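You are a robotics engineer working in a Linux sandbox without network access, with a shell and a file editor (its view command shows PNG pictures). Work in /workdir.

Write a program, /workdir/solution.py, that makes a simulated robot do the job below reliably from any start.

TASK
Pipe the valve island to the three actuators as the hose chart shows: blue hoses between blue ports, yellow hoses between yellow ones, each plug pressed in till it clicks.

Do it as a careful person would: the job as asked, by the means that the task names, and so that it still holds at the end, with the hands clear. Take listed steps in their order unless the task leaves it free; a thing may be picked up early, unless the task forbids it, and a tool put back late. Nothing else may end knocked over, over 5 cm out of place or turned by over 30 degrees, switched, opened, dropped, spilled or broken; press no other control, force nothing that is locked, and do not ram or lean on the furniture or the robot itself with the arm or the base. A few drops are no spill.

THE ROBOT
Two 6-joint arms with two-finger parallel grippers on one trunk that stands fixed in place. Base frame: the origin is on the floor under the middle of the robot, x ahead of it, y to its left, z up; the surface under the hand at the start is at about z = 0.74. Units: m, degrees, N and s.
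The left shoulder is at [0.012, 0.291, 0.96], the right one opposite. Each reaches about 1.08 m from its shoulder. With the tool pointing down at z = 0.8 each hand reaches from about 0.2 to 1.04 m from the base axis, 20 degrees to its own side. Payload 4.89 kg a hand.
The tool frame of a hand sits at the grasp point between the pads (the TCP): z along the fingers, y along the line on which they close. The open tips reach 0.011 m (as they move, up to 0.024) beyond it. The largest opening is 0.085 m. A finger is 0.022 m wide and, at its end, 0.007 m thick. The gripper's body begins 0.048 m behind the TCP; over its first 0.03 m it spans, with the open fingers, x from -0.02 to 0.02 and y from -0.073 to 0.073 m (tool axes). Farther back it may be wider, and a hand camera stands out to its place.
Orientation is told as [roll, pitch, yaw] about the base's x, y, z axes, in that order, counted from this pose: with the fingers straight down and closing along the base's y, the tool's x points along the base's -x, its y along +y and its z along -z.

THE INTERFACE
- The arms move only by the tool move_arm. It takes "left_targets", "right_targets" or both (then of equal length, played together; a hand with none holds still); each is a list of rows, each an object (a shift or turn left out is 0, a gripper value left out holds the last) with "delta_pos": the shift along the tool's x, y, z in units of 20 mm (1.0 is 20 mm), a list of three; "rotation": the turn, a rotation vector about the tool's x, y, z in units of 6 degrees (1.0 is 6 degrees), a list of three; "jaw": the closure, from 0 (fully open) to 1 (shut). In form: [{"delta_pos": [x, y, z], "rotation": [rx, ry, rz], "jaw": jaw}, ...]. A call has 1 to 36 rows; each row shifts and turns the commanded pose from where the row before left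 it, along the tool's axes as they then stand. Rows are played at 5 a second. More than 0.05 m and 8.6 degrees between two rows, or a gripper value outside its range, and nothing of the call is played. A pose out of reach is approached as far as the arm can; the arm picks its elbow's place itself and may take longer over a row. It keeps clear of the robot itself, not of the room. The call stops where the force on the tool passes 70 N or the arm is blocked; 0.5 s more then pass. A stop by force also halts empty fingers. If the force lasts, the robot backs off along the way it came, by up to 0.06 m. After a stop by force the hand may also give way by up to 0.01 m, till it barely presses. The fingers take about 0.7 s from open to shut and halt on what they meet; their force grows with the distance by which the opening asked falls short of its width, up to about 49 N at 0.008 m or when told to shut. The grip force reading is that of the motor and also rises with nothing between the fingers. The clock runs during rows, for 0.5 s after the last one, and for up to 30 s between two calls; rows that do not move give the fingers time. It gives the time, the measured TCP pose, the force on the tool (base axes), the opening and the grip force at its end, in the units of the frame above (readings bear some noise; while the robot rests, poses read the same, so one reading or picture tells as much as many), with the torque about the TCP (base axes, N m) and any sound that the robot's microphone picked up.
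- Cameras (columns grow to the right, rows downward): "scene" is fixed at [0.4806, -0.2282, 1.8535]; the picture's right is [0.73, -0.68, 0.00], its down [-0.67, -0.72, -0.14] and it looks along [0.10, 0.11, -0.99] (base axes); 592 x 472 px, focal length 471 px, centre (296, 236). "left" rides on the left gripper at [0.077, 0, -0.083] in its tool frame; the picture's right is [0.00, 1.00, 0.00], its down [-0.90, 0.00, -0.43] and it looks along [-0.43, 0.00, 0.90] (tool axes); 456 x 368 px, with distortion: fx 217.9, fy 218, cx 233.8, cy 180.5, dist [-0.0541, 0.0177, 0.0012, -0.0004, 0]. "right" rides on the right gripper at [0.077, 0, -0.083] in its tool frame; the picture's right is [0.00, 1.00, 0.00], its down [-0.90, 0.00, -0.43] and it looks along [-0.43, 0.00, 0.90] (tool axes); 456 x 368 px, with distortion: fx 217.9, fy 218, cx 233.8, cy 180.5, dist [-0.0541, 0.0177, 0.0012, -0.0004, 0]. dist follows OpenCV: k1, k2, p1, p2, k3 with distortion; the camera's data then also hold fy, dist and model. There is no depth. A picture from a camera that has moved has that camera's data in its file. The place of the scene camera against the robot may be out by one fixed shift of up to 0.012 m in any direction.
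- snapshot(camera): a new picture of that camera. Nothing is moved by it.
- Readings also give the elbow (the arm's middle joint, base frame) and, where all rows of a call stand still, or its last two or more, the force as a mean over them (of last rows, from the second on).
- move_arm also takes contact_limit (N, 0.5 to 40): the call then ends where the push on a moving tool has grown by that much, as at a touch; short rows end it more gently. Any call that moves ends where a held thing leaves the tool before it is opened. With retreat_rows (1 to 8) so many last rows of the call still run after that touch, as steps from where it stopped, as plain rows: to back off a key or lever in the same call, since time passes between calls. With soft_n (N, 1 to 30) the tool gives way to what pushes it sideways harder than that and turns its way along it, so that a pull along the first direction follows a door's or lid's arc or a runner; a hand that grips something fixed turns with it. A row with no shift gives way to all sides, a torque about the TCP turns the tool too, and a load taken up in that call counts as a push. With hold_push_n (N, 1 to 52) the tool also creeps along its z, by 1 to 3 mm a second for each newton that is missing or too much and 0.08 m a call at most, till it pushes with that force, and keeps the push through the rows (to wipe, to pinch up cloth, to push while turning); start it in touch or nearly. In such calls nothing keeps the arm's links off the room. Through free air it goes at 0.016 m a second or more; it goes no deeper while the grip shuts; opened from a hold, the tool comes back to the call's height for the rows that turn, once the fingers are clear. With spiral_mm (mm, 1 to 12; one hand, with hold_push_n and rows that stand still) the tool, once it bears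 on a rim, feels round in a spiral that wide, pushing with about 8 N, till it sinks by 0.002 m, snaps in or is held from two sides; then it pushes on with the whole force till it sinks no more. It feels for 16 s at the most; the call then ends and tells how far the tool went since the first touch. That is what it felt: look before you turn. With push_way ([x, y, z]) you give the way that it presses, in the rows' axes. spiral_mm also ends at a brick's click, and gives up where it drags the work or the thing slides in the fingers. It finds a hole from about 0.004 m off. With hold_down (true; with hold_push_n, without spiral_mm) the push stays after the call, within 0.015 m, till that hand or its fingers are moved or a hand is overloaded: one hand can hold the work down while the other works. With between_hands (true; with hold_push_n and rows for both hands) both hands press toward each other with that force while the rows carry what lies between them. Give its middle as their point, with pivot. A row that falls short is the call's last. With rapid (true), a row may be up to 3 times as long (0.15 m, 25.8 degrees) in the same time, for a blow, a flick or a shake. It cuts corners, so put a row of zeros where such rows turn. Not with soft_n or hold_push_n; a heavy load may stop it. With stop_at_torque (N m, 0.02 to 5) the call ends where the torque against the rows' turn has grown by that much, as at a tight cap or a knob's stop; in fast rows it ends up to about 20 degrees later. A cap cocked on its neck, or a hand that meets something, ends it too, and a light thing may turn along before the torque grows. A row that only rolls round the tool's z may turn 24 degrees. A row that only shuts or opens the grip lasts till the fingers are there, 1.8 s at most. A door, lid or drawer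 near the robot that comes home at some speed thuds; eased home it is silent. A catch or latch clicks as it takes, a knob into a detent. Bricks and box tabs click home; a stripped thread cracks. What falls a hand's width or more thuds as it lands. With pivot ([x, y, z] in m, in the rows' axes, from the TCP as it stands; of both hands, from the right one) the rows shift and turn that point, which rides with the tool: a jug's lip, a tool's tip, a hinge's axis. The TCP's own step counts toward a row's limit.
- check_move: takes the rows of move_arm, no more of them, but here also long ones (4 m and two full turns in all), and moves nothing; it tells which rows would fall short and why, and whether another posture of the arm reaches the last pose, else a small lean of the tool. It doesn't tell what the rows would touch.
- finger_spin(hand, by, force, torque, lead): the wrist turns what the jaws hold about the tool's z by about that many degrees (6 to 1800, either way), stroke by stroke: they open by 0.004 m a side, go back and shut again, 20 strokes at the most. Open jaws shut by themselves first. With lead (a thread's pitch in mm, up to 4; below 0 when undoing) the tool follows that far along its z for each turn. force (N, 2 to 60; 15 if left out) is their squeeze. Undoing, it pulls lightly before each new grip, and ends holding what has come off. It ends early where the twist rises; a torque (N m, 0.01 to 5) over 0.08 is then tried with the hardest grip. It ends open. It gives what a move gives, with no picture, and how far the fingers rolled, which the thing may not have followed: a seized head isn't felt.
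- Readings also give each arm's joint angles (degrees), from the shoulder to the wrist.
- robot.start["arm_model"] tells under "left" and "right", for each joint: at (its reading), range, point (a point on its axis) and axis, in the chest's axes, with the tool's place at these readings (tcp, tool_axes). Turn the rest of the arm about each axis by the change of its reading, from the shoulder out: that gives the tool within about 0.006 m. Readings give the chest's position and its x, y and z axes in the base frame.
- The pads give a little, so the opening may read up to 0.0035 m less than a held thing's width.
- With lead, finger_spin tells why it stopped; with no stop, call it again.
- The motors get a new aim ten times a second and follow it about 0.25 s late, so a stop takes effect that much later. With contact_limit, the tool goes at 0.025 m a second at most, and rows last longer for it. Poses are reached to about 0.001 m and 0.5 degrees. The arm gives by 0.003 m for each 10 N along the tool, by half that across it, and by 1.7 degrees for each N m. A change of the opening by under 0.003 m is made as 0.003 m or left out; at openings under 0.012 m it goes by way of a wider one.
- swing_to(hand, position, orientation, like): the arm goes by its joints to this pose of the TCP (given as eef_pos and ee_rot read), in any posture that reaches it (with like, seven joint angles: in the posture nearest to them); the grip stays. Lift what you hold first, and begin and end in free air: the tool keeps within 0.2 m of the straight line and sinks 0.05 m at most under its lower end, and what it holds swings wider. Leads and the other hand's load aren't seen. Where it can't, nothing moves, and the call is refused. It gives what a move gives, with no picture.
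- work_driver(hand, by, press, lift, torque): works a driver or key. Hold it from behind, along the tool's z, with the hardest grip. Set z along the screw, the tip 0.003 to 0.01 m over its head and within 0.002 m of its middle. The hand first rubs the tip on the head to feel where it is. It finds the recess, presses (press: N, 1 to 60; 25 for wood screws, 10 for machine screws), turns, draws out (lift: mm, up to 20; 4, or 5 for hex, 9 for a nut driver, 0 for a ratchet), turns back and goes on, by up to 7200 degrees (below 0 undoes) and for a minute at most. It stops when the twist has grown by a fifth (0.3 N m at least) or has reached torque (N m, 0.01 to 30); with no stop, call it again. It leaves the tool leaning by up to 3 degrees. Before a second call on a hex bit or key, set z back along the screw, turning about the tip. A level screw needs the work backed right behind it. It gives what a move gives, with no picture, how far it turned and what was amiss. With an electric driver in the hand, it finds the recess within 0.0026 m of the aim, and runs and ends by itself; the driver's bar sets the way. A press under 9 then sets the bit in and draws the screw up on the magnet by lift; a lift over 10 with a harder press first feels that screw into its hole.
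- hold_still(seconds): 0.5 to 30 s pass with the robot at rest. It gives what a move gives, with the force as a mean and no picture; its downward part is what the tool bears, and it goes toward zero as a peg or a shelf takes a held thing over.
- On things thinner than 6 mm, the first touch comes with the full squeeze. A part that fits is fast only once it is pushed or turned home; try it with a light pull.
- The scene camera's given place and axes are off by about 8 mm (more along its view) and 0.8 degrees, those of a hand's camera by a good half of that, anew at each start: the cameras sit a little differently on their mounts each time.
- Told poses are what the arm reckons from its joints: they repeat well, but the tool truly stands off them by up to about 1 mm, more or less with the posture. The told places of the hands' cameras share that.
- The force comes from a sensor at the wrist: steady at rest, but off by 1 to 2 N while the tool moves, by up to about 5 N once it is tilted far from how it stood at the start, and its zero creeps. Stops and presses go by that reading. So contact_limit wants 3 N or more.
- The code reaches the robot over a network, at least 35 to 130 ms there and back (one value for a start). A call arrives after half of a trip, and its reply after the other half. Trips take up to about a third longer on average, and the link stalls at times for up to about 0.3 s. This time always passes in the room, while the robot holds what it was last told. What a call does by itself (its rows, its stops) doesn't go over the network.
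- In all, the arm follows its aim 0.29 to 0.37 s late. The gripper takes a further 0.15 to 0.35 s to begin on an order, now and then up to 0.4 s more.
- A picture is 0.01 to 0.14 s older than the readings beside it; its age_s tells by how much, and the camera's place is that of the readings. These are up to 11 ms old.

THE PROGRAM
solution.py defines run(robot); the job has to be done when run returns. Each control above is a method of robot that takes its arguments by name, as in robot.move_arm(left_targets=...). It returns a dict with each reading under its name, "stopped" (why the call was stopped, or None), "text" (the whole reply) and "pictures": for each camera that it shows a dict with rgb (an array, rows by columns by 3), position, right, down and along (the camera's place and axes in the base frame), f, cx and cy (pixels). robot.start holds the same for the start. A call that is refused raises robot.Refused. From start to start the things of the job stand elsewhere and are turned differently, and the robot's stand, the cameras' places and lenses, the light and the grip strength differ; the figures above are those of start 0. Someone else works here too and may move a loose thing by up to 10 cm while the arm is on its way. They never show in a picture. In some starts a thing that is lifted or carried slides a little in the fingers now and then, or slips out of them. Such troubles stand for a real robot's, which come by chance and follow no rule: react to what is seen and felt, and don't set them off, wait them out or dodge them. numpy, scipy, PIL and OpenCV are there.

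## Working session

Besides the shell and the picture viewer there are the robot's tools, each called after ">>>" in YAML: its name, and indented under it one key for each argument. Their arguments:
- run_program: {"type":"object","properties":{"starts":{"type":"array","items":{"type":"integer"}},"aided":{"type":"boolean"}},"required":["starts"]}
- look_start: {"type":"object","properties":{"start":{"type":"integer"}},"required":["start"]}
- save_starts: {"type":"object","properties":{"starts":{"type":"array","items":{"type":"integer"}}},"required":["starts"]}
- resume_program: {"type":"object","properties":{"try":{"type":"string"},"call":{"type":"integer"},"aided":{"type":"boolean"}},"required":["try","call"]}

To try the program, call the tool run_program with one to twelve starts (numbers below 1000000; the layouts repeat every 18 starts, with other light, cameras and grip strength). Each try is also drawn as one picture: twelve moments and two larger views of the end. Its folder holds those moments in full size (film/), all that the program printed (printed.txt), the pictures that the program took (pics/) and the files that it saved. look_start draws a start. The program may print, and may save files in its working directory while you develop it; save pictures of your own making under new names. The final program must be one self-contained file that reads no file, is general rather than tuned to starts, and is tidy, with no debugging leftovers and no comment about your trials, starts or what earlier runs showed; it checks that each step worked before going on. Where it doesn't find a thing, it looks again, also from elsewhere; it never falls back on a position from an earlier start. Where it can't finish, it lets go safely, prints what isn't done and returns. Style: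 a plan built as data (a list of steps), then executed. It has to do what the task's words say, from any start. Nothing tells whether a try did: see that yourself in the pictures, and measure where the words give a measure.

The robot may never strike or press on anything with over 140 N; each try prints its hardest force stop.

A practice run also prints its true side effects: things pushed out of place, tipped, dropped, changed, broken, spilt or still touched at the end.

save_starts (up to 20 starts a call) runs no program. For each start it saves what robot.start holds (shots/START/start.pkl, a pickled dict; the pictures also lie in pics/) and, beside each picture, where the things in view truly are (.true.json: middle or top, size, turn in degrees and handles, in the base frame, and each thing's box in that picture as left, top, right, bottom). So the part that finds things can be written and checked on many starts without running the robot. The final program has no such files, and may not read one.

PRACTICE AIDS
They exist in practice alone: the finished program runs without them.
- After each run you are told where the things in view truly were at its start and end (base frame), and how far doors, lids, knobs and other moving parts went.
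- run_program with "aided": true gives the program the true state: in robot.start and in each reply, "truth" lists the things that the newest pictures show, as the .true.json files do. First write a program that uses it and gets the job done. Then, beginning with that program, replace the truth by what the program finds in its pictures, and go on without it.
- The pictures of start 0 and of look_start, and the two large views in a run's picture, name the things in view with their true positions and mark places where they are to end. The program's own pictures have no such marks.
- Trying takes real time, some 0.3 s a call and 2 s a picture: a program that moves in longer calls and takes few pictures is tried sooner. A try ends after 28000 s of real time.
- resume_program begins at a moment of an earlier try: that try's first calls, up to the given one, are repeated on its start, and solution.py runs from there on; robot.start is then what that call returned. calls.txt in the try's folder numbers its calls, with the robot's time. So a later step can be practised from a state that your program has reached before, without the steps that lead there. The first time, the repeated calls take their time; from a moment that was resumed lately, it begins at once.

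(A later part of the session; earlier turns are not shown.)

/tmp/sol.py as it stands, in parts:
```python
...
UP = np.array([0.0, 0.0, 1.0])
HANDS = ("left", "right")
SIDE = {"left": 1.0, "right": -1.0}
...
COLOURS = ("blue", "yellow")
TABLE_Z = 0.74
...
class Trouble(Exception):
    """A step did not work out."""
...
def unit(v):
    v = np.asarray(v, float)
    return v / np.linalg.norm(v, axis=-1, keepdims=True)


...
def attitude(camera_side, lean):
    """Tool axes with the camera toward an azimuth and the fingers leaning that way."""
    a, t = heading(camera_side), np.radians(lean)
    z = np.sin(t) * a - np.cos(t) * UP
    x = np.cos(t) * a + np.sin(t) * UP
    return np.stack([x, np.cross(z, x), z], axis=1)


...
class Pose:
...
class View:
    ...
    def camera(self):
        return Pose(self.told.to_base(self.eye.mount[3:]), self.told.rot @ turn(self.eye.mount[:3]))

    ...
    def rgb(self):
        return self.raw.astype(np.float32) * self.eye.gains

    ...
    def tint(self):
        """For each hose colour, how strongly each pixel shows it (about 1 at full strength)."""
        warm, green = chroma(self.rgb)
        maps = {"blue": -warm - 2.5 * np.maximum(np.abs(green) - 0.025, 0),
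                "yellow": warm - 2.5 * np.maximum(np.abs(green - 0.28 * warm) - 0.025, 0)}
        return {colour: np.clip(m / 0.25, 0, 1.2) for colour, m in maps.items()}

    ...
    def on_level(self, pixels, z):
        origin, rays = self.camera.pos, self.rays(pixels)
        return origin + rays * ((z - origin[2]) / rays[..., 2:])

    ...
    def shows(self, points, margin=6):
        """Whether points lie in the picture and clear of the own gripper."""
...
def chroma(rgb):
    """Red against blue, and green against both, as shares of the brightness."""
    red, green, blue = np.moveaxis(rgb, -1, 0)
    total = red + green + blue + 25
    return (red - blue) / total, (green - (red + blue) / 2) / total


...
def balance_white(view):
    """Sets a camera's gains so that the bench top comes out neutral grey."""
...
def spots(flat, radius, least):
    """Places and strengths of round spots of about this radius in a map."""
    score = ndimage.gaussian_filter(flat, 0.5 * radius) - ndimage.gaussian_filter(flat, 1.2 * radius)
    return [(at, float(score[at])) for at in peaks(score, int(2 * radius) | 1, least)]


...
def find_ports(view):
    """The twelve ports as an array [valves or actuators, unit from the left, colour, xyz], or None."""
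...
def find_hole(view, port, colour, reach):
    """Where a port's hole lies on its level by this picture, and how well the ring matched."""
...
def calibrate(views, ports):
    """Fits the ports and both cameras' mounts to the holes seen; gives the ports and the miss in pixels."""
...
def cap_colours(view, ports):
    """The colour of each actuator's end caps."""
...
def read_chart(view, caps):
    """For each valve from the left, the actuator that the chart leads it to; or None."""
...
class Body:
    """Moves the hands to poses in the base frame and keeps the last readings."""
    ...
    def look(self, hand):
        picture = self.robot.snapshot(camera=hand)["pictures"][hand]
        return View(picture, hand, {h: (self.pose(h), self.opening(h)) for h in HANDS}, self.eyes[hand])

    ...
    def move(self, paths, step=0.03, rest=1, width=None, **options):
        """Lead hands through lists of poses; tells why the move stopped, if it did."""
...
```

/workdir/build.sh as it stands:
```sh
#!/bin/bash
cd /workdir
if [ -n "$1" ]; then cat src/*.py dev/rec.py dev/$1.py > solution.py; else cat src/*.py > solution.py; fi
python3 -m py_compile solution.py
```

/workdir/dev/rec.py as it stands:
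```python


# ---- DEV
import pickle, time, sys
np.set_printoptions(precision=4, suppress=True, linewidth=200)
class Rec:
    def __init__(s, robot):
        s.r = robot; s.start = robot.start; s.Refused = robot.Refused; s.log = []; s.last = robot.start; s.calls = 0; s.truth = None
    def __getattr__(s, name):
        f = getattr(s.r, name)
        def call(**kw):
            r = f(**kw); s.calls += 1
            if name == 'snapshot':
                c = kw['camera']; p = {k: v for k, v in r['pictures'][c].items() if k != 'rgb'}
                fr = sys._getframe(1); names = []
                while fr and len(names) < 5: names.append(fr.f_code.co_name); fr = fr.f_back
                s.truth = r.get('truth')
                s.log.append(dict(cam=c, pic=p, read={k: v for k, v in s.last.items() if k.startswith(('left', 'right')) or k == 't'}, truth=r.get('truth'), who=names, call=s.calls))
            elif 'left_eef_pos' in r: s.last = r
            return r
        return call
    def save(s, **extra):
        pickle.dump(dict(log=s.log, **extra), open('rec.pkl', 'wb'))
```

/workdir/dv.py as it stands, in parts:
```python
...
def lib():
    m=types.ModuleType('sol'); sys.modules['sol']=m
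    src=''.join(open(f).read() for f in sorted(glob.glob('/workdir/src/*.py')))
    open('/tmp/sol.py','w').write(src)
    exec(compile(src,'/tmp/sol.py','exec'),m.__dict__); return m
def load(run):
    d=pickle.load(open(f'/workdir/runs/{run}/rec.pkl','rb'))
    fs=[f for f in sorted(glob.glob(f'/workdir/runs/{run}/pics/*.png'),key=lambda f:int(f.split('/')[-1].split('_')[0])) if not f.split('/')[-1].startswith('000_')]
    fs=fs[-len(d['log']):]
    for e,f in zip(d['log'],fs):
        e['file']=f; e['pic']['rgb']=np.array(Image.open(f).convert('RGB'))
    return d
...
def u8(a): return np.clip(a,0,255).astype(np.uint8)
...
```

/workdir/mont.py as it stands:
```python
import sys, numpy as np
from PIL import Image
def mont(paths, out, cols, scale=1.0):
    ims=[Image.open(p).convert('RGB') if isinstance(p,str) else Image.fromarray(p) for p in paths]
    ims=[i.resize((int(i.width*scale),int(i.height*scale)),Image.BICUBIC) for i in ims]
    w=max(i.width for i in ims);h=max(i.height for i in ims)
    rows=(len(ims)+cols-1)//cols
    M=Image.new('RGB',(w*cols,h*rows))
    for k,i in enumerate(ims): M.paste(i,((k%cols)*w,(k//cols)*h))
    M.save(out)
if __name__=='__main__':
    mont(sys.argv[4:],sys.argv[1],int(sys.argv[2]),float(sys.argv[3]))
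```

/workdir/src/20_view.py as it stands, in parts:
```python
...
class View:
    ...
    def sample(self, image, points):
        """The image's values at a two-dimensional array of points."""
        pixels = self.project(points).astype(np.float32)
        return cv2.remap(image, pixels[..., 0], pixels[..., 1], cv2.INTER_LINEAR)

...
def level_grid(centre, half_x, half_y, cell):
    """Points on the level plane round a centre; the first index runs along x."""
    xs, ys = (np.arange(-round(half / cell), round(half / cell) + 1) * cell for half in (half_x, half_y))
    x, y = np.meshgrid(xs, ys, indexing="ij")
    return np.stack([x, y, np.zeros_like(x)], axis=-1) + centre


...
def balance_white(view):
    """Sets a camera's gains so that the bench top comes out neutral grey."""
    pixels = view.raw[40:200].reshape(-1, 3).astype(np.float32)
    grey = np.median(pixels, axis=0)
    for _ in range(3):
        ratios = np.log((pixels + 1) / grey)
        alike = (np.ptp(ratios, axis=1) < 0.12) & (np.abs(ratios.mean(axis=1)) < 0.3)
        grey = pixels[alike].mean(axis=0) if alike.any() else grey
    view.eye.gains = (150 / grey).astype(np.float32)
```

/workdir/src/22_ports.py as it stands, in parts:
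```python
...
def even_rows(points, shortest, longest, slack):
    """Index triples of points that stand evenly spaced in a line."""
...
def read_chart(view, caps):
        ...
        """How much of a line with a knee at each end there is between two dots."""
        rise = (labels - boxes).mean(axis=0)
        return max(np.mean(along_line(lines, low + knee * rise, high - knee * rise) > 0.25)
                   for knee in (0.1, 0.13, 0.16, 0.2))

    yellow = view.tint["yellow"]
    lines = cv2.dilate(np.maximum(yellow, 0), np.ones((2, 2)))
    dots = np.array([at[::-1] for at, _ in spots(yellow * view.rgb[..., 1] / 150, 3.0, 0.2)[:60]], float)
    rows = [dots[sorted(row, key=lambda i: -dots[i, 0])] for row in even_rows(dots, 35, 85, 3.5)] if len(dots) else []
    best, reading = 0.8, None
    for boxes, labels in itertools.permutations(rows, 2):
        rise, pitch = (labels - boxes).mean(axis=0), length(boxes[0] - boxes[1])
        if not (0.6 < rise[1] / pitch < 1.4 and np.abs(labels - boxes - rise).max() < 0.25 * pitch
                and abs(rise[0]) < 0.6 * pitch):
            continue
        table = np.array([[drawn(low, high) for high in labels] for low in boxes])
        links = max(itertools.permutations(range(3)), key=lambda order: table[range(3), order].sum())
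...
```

```bash
cd /workdir && cat > src/40_survey.py <<'EOF'


# ------------------------------------------------------------------ survey

def mirrored(hand, camera_side):
    """An azimuth given for the left hand, as it is for this hand."""
    return camera_side if hand == "left" else 360 - camera_side


def viewpoint(target, camera_side, lean, distance):
    """A hand pose from which the camera sees a target clear of the fingers."""
    rot = attitude(camera_side, lean)
    return Pose(target - rot @ [0.065, 0, distance - 0.083], rot)


def parked(hand):
    return Pose(np.array([0.55, 0.42 * SIDE[hand], 1.05]), attitude(180, 0))


@dataclass
class Bench:
    ports: np.ndarray
    wiring: list

    @property
    def middle(self):
        return self.ports[0].mean(axis=(0, 1))

    @property
    def ahead(self):
        return unit(np.cross(self.ports[0, 0, 0] - self.ports[0, 2, 0], UP))


def survey(body):
    """Finds the ports, calibrates both hand cameras on them and reads the chart."""
    body.move({hand: [parked(hand)] for hand in HANDS}, width=0.085)
    for hand in HANDS:
        balance_white(body.look(hand))
    for x, y, z, lean in ((0.66, -0.08, 1.06, -15), (0.74, -0.08, 1.08, -10), (0.66, -0.22, 1.06, -15),
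                          (0.66, 0.08, 1.06, -15), (0.6, -0.08, 1.15, -15)):
        body.move({"right": [Pose(np.array([x, y, z]), attitude(180, lean))]})
        overview = body.look("right")
        ports = find_ports(overview)
        if ports is not None:
            break
    else:
        raise Trouble("the ports were not found")
    middle = ports.mean(axis=(0, 1, 2))
    caps = cap_colours(overview, ports)
    for back, aside, lean in ((0.14, 0.0, -38), (0.1, 0.1, -40), (0.1, -0.1, -40), (0.05, 0.0, -30)):
        body.move({"right": [Pose(middle + [-back, aside, 0.29], attitude(180, lean))]})
        wiring = read_chart(body.look("right"), caps)
        if wiring:
            break
    else:
        raise Trouble("the chart could not be read")
    views = [overview]
    for further in (0.0, 0.03):
        for hand in ("right", "left"):
            for side, lean, aside, distance in ((180, 5, 0.0, 0.25), (235, -10, -0.05, 0.2), (170, -32, 0.0, 0.19),
                                                (110, -25, 0.06, 0.19), (120, 10, 0.0, 0.21)):
                target = middle + [0, aside * SIDE[hand], 0]
                body.move({hand: [viewpoint(target, mirrored(hand, side), lean, distance + further)]}, rest=2)
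                views.append(body.look(hand))
            body.move({hand: [parked(hand)]})
        fitted, miss = calibrate(views, ports)
        if miss < 0.6:
            return Bench(fitted, wiring)
    raise Trouble("the ports could not be measured")
EOF
cat > dev/survey.py <<'EOF'
def run(robot):
    robot=Rec(robot); b=Body(robot)
    try:
        bench=survey(b); print(bench.wiring, bench.ports.reshape(12,3)[[0,5,6,11]], b.reply['t'])
    except Trouble as e: print('trouble',e)
    finally: robot.save(eyes={h:(e.mount,e.gains) for h,e in b.eyes.items()})
EOF
./build.sh survey
```

```text
(no output)
```

>>> run_program:
  starts: [0,3,6]

```text
start 0: the program ran to its end; ended at 49 s after 29 calls; force stops 0; side effects: none; picture: runs/011_start0/film.png
truly, at the start (base frame, m): blue air hose middle [0.522, 0.093, 0.744]; blue hose plug middle [0.518, -0.095, 0.747], turned -180.0 degrees; blue hose plug middle [0.517, 0.281, 0.747], turned 0.0 degrees; blue air hose middle [0.564, 0.089, 0.744]; blue hose plug middle [0.562, -0.099, 0.747], turned -179.0 degrees; blue hose plug middle [0.557, 0.277, 0.747], turned 1.0 degrees; blue air hose middle [0.657, 0.063, 0.744]; blue hose plug middle [0.639, -0.124, 0.747], turned 176.0 degrees; blue hose plug middle [0.665, 0.251, 0.747], turned -4.0 degrees; yellow air hose middle [0.511, -0.395, 0.744]; yellow hose plug middle [0.507, -0.207, 0.747], turned 0.0 degrees; yellow hose plug middle [0.505, -0.583, 0.747], turned 180.0 degrees; yellow air hose middle [0.563, -0.422, 0.744]; yellow hose plug middle [0.555, -0.235, 0.747], turned 1.0 degrees; yellow hose plug middle [0.562, -0.611, 0.747], turned -179.0 degrees; yellow air hose middle [0.63, -0.397, 0.744]
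truly, at the end (base frame, m): blue air hose middle [0.522, 0.093, 0.744]; blue hose plug middle [0.518, -0.095, 0.747], turned -180.0 degrees; blue hose plug middle [0.517, 0.281, 0.747], turned 0.0 degrees; blue air hose middle [0.564, 0.089, 0.744]; blue hose plug middle [0.562, -0.099, 0.747], turned -179.0 degrees; blue hose plug middle [0.557, 0.277, 0.747], turned 1.0 degrees; blue air hose middle [0.657, 0.063, 0.744]; blue hose plug middle [0.639, -0.124, 0.747], turned 176.0 degrees; blue hose plug middle [0.665, 0.251, 0.747], turned -4.0 degrees; yellow air hose middle [0.511, -0.395, 0.744]; yellow hose plug middle [0.507, -0.207, 0.747], turned 0.0 degrees; yellow hose plug middle [0.505, -0.583, 0.747], turned 180.0 degrees; yellow air hose middle [0.563, -0.422, 0.744]; yellow hose plug middle [0.555, -0.235, 0.747], turned 1.0 degrees; yellow hose plug middle [0.562, -0.611, 0.747], turned -179.0 degrees; yellow air hose middle [0.63, -0.397, 0.744]
[1, 2, 0] [[ 0.6881 -0.0585  0.7962]
 [ 0.688  -0.2431  0.7962]
 [ 0.7805  0.0378  0.8247]
 [ 0.7796 -0.3383  0.8247]] 48.6

start 3: the program ran to its end; ended at 47 s after 29 calls; force stops 0; side effects: none; picture: runs/011_start3/film.png
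truly, at the start (base frame, m): blue air hose middle [0.578, 0.109, 0.744]; blue hose plug middle [0.581, -0.079, 0.747], turned -178.0 degrees; blue hose plug middle [0.566, 0.297, 0.747], turned 2.0 degrees; blue air hose middle [0.626, 0.063, 0.744]; blue hose plug middle [0.62, -0.125, 0.747], turned 180.0 degrees; blue hose plug middle [0.621, 0.251, 0.747], turned 0.0 degrees; blue air hose middle [0.755, 0.065, 0.747]; blue hose plug middle [0.776, -0.122, 0.747], turned 2.0 degrees; blue hose plug middle [0.735, 0.253, 0.747], turned 165.0 degrees; yellow air hose middle [0.578, -0.349, 0.744]; yellow hose plug middle [0.575, -0.161, 0.747], turned 0.0 degrees; yellow hose plug middle [0.573, -0.537, 0.747], turned 180.0 degrees; yellow air hose middle [0.644, -0.308, 0.744]; yellow hose plug middle [0.665, -0.122, 0.747], turned -8.0 degrees; yellow hose plug middle [0.613, -0.494, 0.747], turned 172.0 degrees; yellow air hose middle [0.775, -0.265, 0.747]
truly, at the end (base frame, m): blue air hose middle [0.578, 0.109, 0.744]; blue hose plug middle [0.581, -0.079, 0.747], turned -178.0 degrees; blue hose plug middle [0.566, 0.297, 0.747], turned 2.0 degrees; blue air hose middle [0.626, 0.063, 0.744]; blue hose plug middle [0.62, -0.125, 0.747], turned 180.0 degrees; blue hose plug middle [0.621, 0.251, 0.747], turned 0.0 degrees; blue air hose middle [0.755, 0.065, 0.747]; blue hose plug middle [0.776, -0.122, 0.747], turned 2.0 degrees; blue hose plug middle [0.735, 0.253, 0.747], turned 165.0 degrees; yellow air hose middle [0.578, -0.349, 0.744]; yellow hose plug middle [0.575, -0.161, 0.747], turned 0.0 degrees; yellow hose plug middle [0.573, -0.537, 0.747], turned 180.0 degrees; yellow air hose middle [0.644, -0.308, 0.744]; yellow hose plug middle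 [0.665, -0.122, 0.747], turned -8.0 degrees; yellow hose plug middle [0.613, -0.494, 0.747], turned 172.0 degrees; yellow air hose middle [0.775, -0.265, 0.747]
[1, 2, 0] [[ 0.7387 -0.0587  0.7963]
 [ 0.7381 -0.2422  0.7963]
 [ 0.8308  0.0368  0.8244]
 [ 0.8297 -0.3376  0.8244]] 46.6

start 6: the program ran to its end; ended at 13 s after 13 calls; force stops 0; side effects: none; picture: runs/011_start6/film.png
truly, at the start (base frame, m): blue air hose middle [0.58, 0.178, 0.744]; blue hose plug middle [0.58, -0.01, 0.747], turned -179.0 degrees; blue hose plug middle [0.571, 0.366, 0.747], turned 1.0 degrees; blue air hose middle [0.627, 0.18, 0.744]; blue hose plug middle [0.621, -0.008, 0.747], turned 180.0 degrees; blue hose plug middle [0.623, 0.368, 0.747], turned 0.0 degrees; blue air hose middle [0.693, 0.172, 0.744]; blue hose plug middle [0.689, -0.016, 0.747], turned -180.0 degrees; blue hose plug middle [0.688, 0.36, 0.747], turned 0.0 degrees; yellow air hose middle [0.561, -0.289, 0.744]; yellow hose plug middle [0.558, -0.101, 0.747], turned 0.0 degrees; yellow hose plug middle [0.555, -0.477, 0.747], turned 180.0 degrees; yellow air hose middle [0.621, -0.298, 0.744]; yellow hose plug middle [0.623, -0.11, 0.747], turned -2.0 degrees; yellow hose plug middle [0.611, -0.486, 0.747], turned 178.0 degrees; yellow air hose middle [0.729, -0.282, 0.744]
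truly, at the end (base frame, m): blue air hose middle [0.58, 0.178, 0.744]; blue hose plug middle [0.58, -0.01, 0.747], turned -179.0 degrees; blue hose plug middle [0.571, 0.366, 0.747], turned 1.0 degrees; blue air hose middle [0.627, 0.18, 0.744]; blue hose plug middle [0.621, -0.008, 0.747], turned 180.0 degrees; blue hose plug middle [0.623, 0.368, 0.747], turned 0.0 degrees; blue air hose middle [0.693, 0.172, 0.744]; blue hose plug middle [0.689, -0.016, 0.747], turned -180.0 degrees; blue hose plug middle [0.688, 0.36, 0.747], turned 0.0 degrees; yellow air hose middle [0.561, -0.289, 0.744]; yellow hose plug middle [0.558, -0.101, 0.747], turned 0.0 degrees; yellow hose plug middle [0.555, -0.477, 0.747], turned 180.0 degrees; yellow air hose middle [0.621, -0.298, 0.744]; yellow hose plug middle [0.611, -0.486, 0.747], turned 178.0 degrees; yellow air hose middle [0.729, -0.282, 0.744]; yellow hose plug middle [0.775, -0.464, 0.747], turned -164.0 degrees
trouble the chart could not be read
```

```bash
cd /workdir && cat > t1.py <<'EOF'
from dv import *
import time
S=lib()
V=views(S,load('011_start6'))
ims=[u8(v.rgb) for v in V[2:5]]
for v in V[3:]:
    sp=S.spots(v.tint['yellow']*v.rgb[...,1]/150,3.0,0.05)
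    print([(int(a[1]),int(a[0]),round(s,2)) for a,s in sp[:25]])
for r in ['011_start0','011_start3']:
    V=views(S,load(r)); 
    for v in V: v.eye.mount=np.zeros(6)
    P=S.find_ports(V[2]); t=time.time()
    W=[V[2]]+V[4:]
    P,miss=S.calibrate(W,P); print(miss,time.time()-t)
    for h in (0,1): print(V[h].hand,np.degrees(V[h].eye.mount[:3]),V[h].eye.mount[3:]*1000)
    print(((P-P[0].mean((0,1)))*1000).reshape(12,3).round(1).tolist())
    for v in W:
        pl=P.reshape(12,3); ok=v.shows(pl,14)&(S.unit(v.camera.pos-pl)[:,2]>0.6)
        e=[(S.find_hole(v,pl[i],S.COLOURS[i%2],0.003),pl[i]) for i in np.flatnonzero(ok)]
        d=np.array([(h-p)[:2]*1000 for (h,m),p in e if m>0.6]); print(v.hand,len(e),len(d),d.mean(0).round(2),d.std(0).round(2))
    if r=='011_start0': ims+= [u8(v.rgb) for v in V[4:10]]
mont(ims,'v/a.png',3,0.9)
EOF
python3 t1.py
```

```text
[(288, 197, 1.05), (236, 204, 1.05), (280, 145, 0.83), (222, 48, 0.79), (228, 154, 0.79), (272, 49, 0.76), (183, 163, 0.75), (190, 209, 0.74), (316, 109, 0.69), (174, 49, 0.68), (21, 53, 0.67), (117, 26, 0.63), (134, 12, 0.63), (52, 45, 0.59), (149, 6, 0.58), (91, 32, 0.58), (64, 40, 0.57), (163, 0, 0.57), (131, 108, 0.55), (104, 30, 0.53), (224, 107, 0.52), (6, 60, 0.5), (447, 250, 0.47), (251, 182, 0.46), (215, 176, 0.44)]
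[(246, 184, 1.04), (193, 191, 0.98), (237, 126, 0.8), (184, 138, 0.75), (138, 148, 0.72), (147, 197, 0.71), (200, 9, 0.68), (142, 10, 0.66), (95, 19, 0.63), (161, 82, 0.63), (87, 10, 0.62), (267, 82, 0.53), (58, 83, 0.52), (86, 168, 0.45), (207, 168, 0.43), (452, 243, 0.43), (171, 161, 0.43), (437, 243, 0.43), (432, 252, 0.31), (223, 172, 0.31), (71, 0, 0.29), (244, 176, 0.29), (191, 165, 0.28), (215, 159, 0.28), (448, 250, 0.27)]
[(339, 184, 1.04), (280, 191, 1.02), (331, 127, 0.93), (228, 197, 0.87), (220, 147, 0.8), (272, 138, 0.8), (299, 10, 0.72), (355, 12, 0.7), (388, 85, 0.68), (347, 21, 0.67), (242, 9, 0.65), (238, 9, 0.63), (381, 89, 0.62), (285, 82, 0.59), (179, 81, 0.57), (66, 13, 0.56), (70, 12, 0.55), (94, 6, 0.53), (82, 9, 0.53), (106, 0, 0.53), (53, 178, 0.53), (293, 20, 0.53), (31, 22, 0.52), (49, 19, 0.52), (55, 159, 0.48)]
[(299, 202, 1.09), (237, 212, 0.99), (287, 141, 0.98), (183, 220, 0.85), (228, 155, 0.82), (176, 167, 0.75), (222, 14, 0.7), (279, 15, 0.68), (332, 91, 0.66), (222, 89, 0.66), (274, 25, 0.64), (163, 14, 0.64), (167, 25, 0.64), (114, 91, 0.63), (0, 28, 0.62), (11, 25, 0.61), (221, 25, 0.6), (25, 22, 0.57), (53, 9, 0.55), (36, 19, 0.55), (95, 0, 0.54), (45, 13, 0.53), (101, 193, 0.53), (69, 7, 0.52), (61, 8, 0.52)]
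0.1541506558704384 1.312088966369629
left [-0.1743  0.7541 -0.0225] [0.715  0.7192 3.4975]
right [-0.1911  0.7857  0.2137] [-4.3254  3.6986 -2.7859]
[[0.0, 92.3, 0.0], [0.0, 56.1, 0.0], [0.0, 18.0, 0.0], [0.0, -18.0, 0.0], [0.0, -56.1, 0.0], [-0.1, -92.3, 0.0], [92.4, 188.6, 28.5], [92.4, 152.3, 28.5], [92.2, 17.9, 28.5], [92.1, -18.2, 28.5], [91.7, -151.8, 28.5], [91.5, -187.6, 28.5]]
right 12 11 [ 0.34 -0.3 ] [0.19 0.14]
right 12 12 [-0.21  0.27] [0.09 0.24]
right 8 8 [ 0.   -0.16] [0.   0.12]
right 7 7 [0.11 0.  ] [0.12 0.13]
right 8 8 [ 0.   -0.31] [0.   0.17]
right 6 6 [-0.08  0.  ] [0.12 0.  ]
left 11 11 [ 0.11 -0.07] [0.12 0.19]
left 7 7 [0.04 0.11] [0.16 0.26]
left 6 6 [-0.21  0.13] [0.09 0.13]
left 6 6 [-0.21  0.38] [0.09 0.28]
left 7 7 [0.14 0.  ] [0.12 0.  ]
0.06470376749552997 1.186039686203003
left [-0.453   0.1599  0.374 ] [-1.9905 -1.6814 -2.7455]
right [0.0675 0.4508 0.5471] [ 1.2428 -3.0268 -2.3941]
[[0.3, 91.7, 0.0], [0.2, 55.7, 0.0], [0.0, 17.9, 0.0], [-0.0, -17.9, 0.0], [-0.1, -55.7, 0.0], [-0.3, -91.7, 0.0], [92.4, 187.3, 28.0], [92.4, 151.3, 28.0], [91.6, 17.5, 28.0], [91.5, -18.4, 28.0], [91.2, -151.7, 28.0], [91.2, -187.1, 28.0]]
right 12 11 [-0.14 -0.05] [0.22 0.1 ]
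right 12 12 [ 0.15 -0.  ] [0.19 0.1 ]
right 7 7 [-0.11 -0.04] [0.12 0.09]
right 7 7 [0.   0.14] [0.   0.12]
right 7 7 [-0.14  0.  ] [0.12 0.  ]
right 7 7 [-0.04 -0.07] [0.09 0.11]
left 11 11 [-0.02  0.05] [0.13 0.14]
left 6 6 [ 0.21 -0.17] [0.09 0.12]
left 5 5 [0.2 0. ] [0.1 0. ]
left 5 5 [0.1  0.15] [0.12 0.12]
left 5 5 [-0.05 -0.05] [0.1 0.1]
```

View /workdir/v/a.png

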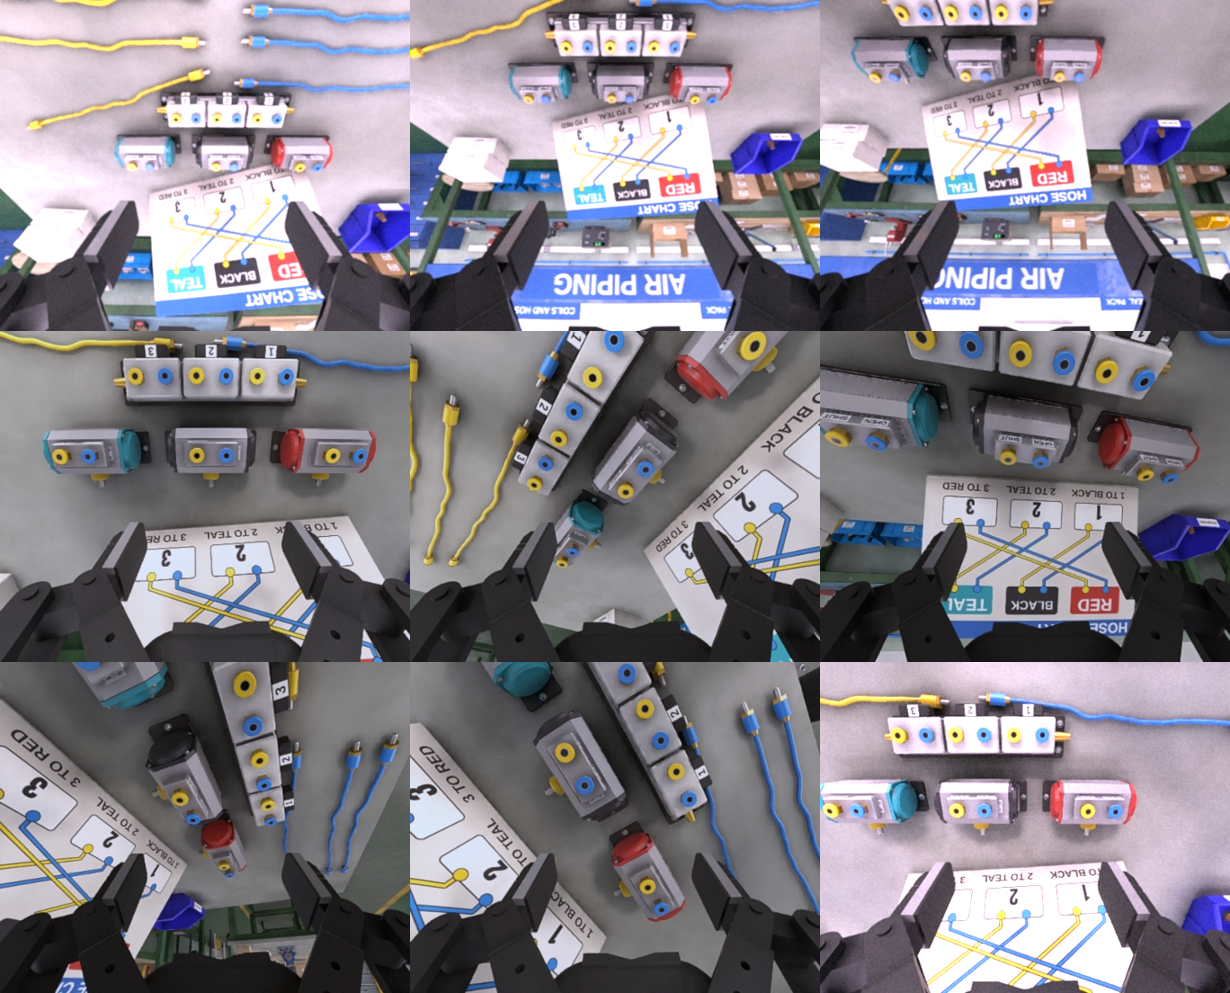

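```bash
cd /workdir && python3 - <<'EOF'
s=open('src/20_view.py').read()
s=s.replace("""    pixels = view.raw[40:200].reshape(-1, 3).astype(np.float32)
""","""    bench_top = level_grid([0.72, -0.1, TABLE_Z], 0.14, 0.4, 0.005)
    pixels = view.sample(view.raw, bench_top)[view.shows(bench_top)].astype(np.float32)
""")
open('src/20_view.py','w').write(s)
s=open('src/22_ports.py').read()
s=s.replace("even_rows(dots, 35, 85, 3.5)","even_rows(dots, 35, 85, 7)")
open('src/22_ports.py','w').write(s)
s=open('src/40_survey.py').read()
s=s.replace("""    body.move({hand: [parked(hand)] for hand in HANDS}, width=0.085)
    for hand in HANDS:
        balance_white(body.look(hand))
""","""    body.move({"left": [Pose(np.array([0.68, 0.2, 1.06]), attitude(180, -5))],
               "right": [Pose(np.array([0.68, -0.3, 1.06]), attitude(180, -5))]}, width=0.085)
    for hand in HANDS:
        balance_white(body.look(hand))
    body.move({"left": [parked("left")]})
""")
open('src/40_survey.py','w').write(s)
EOF
python3 - <<'EOF'
import json,glob
d=json.load(open('/workdir/shots/7/pics/000_scene.true.json'))
print(type(d),len(d)); print(json.dumps(d[0] if isinstance(d,list) else d)[:700]); print(json.dumps(d[1])[:500])
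EOF
cat > t1.py <<'EOF'
from dv import *
S=lib()
ims=[]
for s in [1,4,7,8]:
    V=views(S,load(f'010_start{s}'))
    S.balance_white(V[0]); S.balance_white(V[3])
    ims+=[u8(V[2].rgb)[:260],u8(V[3].rgb)[:260]]
mont(ims,'v/a.png',2,1.3)
EOF
python3 t1.py
```

```text
<class 'dict'> 2
{"time_s": 0.0, "things": [{"name": "blue air hose", "centre": [0.535, 0.112, 0.744], "corners": [[0.526, -0.056, 0.747], [0.526, -0.056, 0.747], [0.534, 0.28, 0.747], [0.534, 0.28, 0.747]], "top_z": 0.747, "box": [222, 95, 254, 192]}, {"name": "blue hose plug", "centre": [0.525, -0.076, 0.747], "size": [0.014, 0.016, 0.044], "yaw": 179.0, "tilt": 90, "foot_top_z": [0.737, 0.757], "box": [250, 192, 261, 211]}, {"name": "blue hose plug", "centre": [0.534, 0.3, 0.747], "size": [0.014, 0.016, 0.044], "yaw": -1.0, "tilt": 90, "foot_top_z": [0.737, 0.757], "box": [217, 85, 226, 98]}, {"name": "blue air hose", "centre": [0.625, 0.107, 0.744], "corners": [[0.578, -0.055, 0.747], [0.663, 0.271, 0.74Traceback (most recent call last):
  File "<stdin>", line 3, in <module>
KeyError: 1
```

View /workdir/v/a.png

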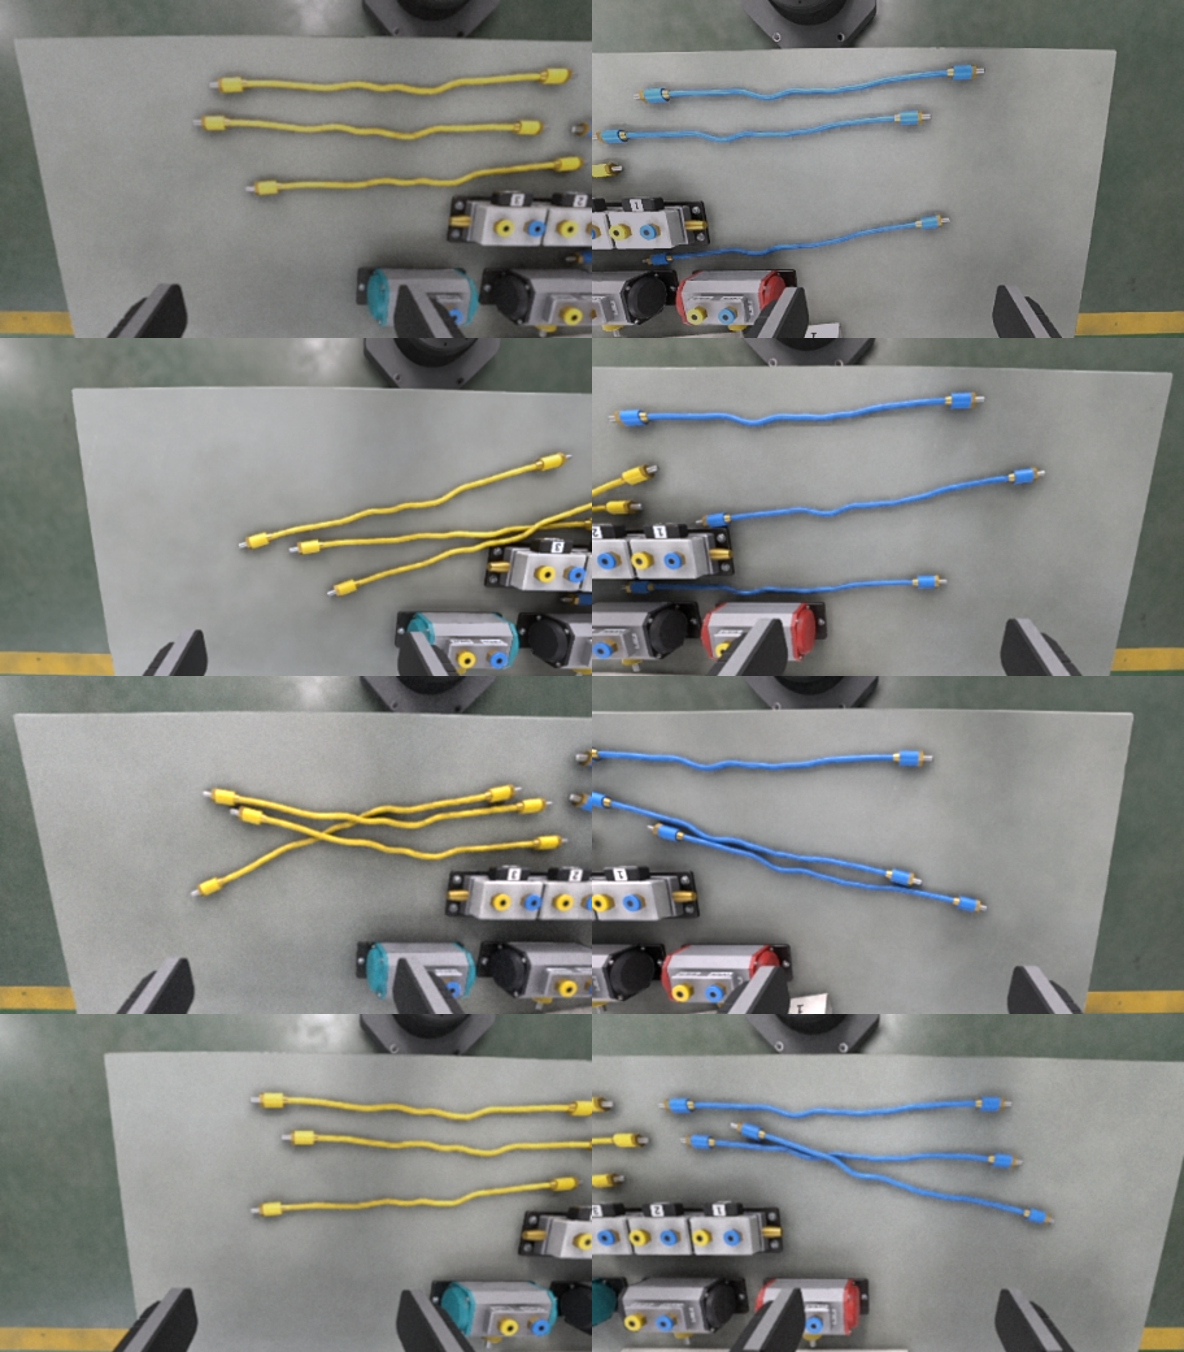

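```bash
cd /workdir && cat > t1.py <<'EOF'
from dv import *
import json
S=lib()
def truth(s): return json.load(open(f'shots/{s}/pics/000_scene.true.json'))['things']
for s in range(9):
    V=views(S,load(f'010_start{s}'))
    S.balance_white(V[0]); S.balance_white(V[3])
    for v in (V[0],V[2],V[3]):
        w,g=S.chroma(v.rgb); m=np.zeros_like(w,bool); m[:150]=True
        yy,xx=np.mgrid[:368,:456]; P=v.on_level(np.stack([xx,yy],-1),.745); m&=(P[...,0]<.66)&(P[...,0]>.5)&(abs(P[...,1])<.6)
        out=[]
        for sg in (-1,1):
            k=m&(sg*w>0.12)
            if k.sum()>60:
                k&=sg*w>np.percentile(sg*w[k],50); out.append(np.r_[np.median(w[k]),np.median(g[k]),np.median(v.rgb[k],0)].round(2).tolist())
        print(s,v.hand[0],v.eye.gains.round(2),' | '.join(' '.join(f'{x:.2f}' if abs(x)<2 else f'{x:.0f}' for x in o) for o in out))
EOF
python3 t1.py
```

```text
0 r [0.94 1.04 1.14] -0.30 -0.02 71 126 201 | 0.24 0.08 207 184 80
0 r [0.94 1.04 1.14] -0.32 -0.02 65 126 209 | 0.24 0.08 202 180 80
0 l [0.85 0.84 0.88] -0.27 -0.02 78 131 197
1 r [0.74 0.79 0.89] -0.28 -0.02 78 135 204 | 0.20 0.09 187 181 88
1 r [0.74 0.79 0.89] 0.22 0.08 180 164 78
1 l [0.73 0.71 0.74] -0.21 0.01 87 138 182 | 0.19 0.06 152 130 71
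2 r [0.99 1.03 1.16] -0.31 -0.03 73 131 213 | 0.27 0.08 224 194 79
2 r [0.99 1.03 1.16] -0.37 -0.02 60 129 220 | 0.26 0.08 203 178 73
2 l [1.12 1.17 1.31] -0.29 -0.03 78 135 218 | 0.16 0.03 153 131 84
3 r [1.07 1.11 1.21] -0.31 -0.03 76 137 225 | 0.26 0.08 233 202 85
3 r [1.07 1.11 1.21] -0.33 -0.02 78 157 258 | 0.26 0.08 252 222 92
3 l [1.13 1.14 1.2 ] -0.28 -0.02 83 139 218 | 0.18 0.03 181 153 97
4 r [1.09 1.14 1.26] -0.31 -0.03 68 126 208 | 0.27 0.08 210 181 72
4 r [1.09 1.14 1.26] 0.26 0.08 196 172 75
4 l [1.05 1.07 1.14] -0.29 -0.02 76 131 210 | 0.30 0.09 198 169 62
5 r [1.14 1.15 1.26] -0.30 -0.03 76 129 209 | 0.30 0.09 237 204 72
5 r [1.14 1.15 1.26] -0.33 -0.03 68 133 223 | 0.26 0.08 220 191 82
5 l [1.11 1.15 1.3 ] -0.27 -0.03 86 138 218
6 r [1.04 0.98 0.98] -0.29 -0.02 78 135 212 | 0.26 0.08 234 203 88
6 r [1.04 0.98 0.98] 0.25 0.08 213 187 81
6 l [0.88 0.87 0.9 ] -0.25 -0.02 88 139 205
7 r [1.25 1.2  1.21] -0.32 -0.03 72 129 212 | 0.28 0.08 237 201 77
7 r [1.25 1.2  1.21] -0.36 -0.02 61 123 211 | 0.28 0.08 223 189 74
7 l [1.27 1.2  1.21] -0.29 -0.03 76 130 207 | 0.17 0.03 187 160 101
8 r [0.96 0.94 0.97] -0.31 -0.02 73 137 219 | 0.25 0.08 231 203 90
8 r [0.96 0.94 0.97] 0.24 0.08 211 187 83
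8 l [1.03 1.05 1.1 ] -0.27 -0.02 83 136 209 | 0.27 0.08 212 187 75
```

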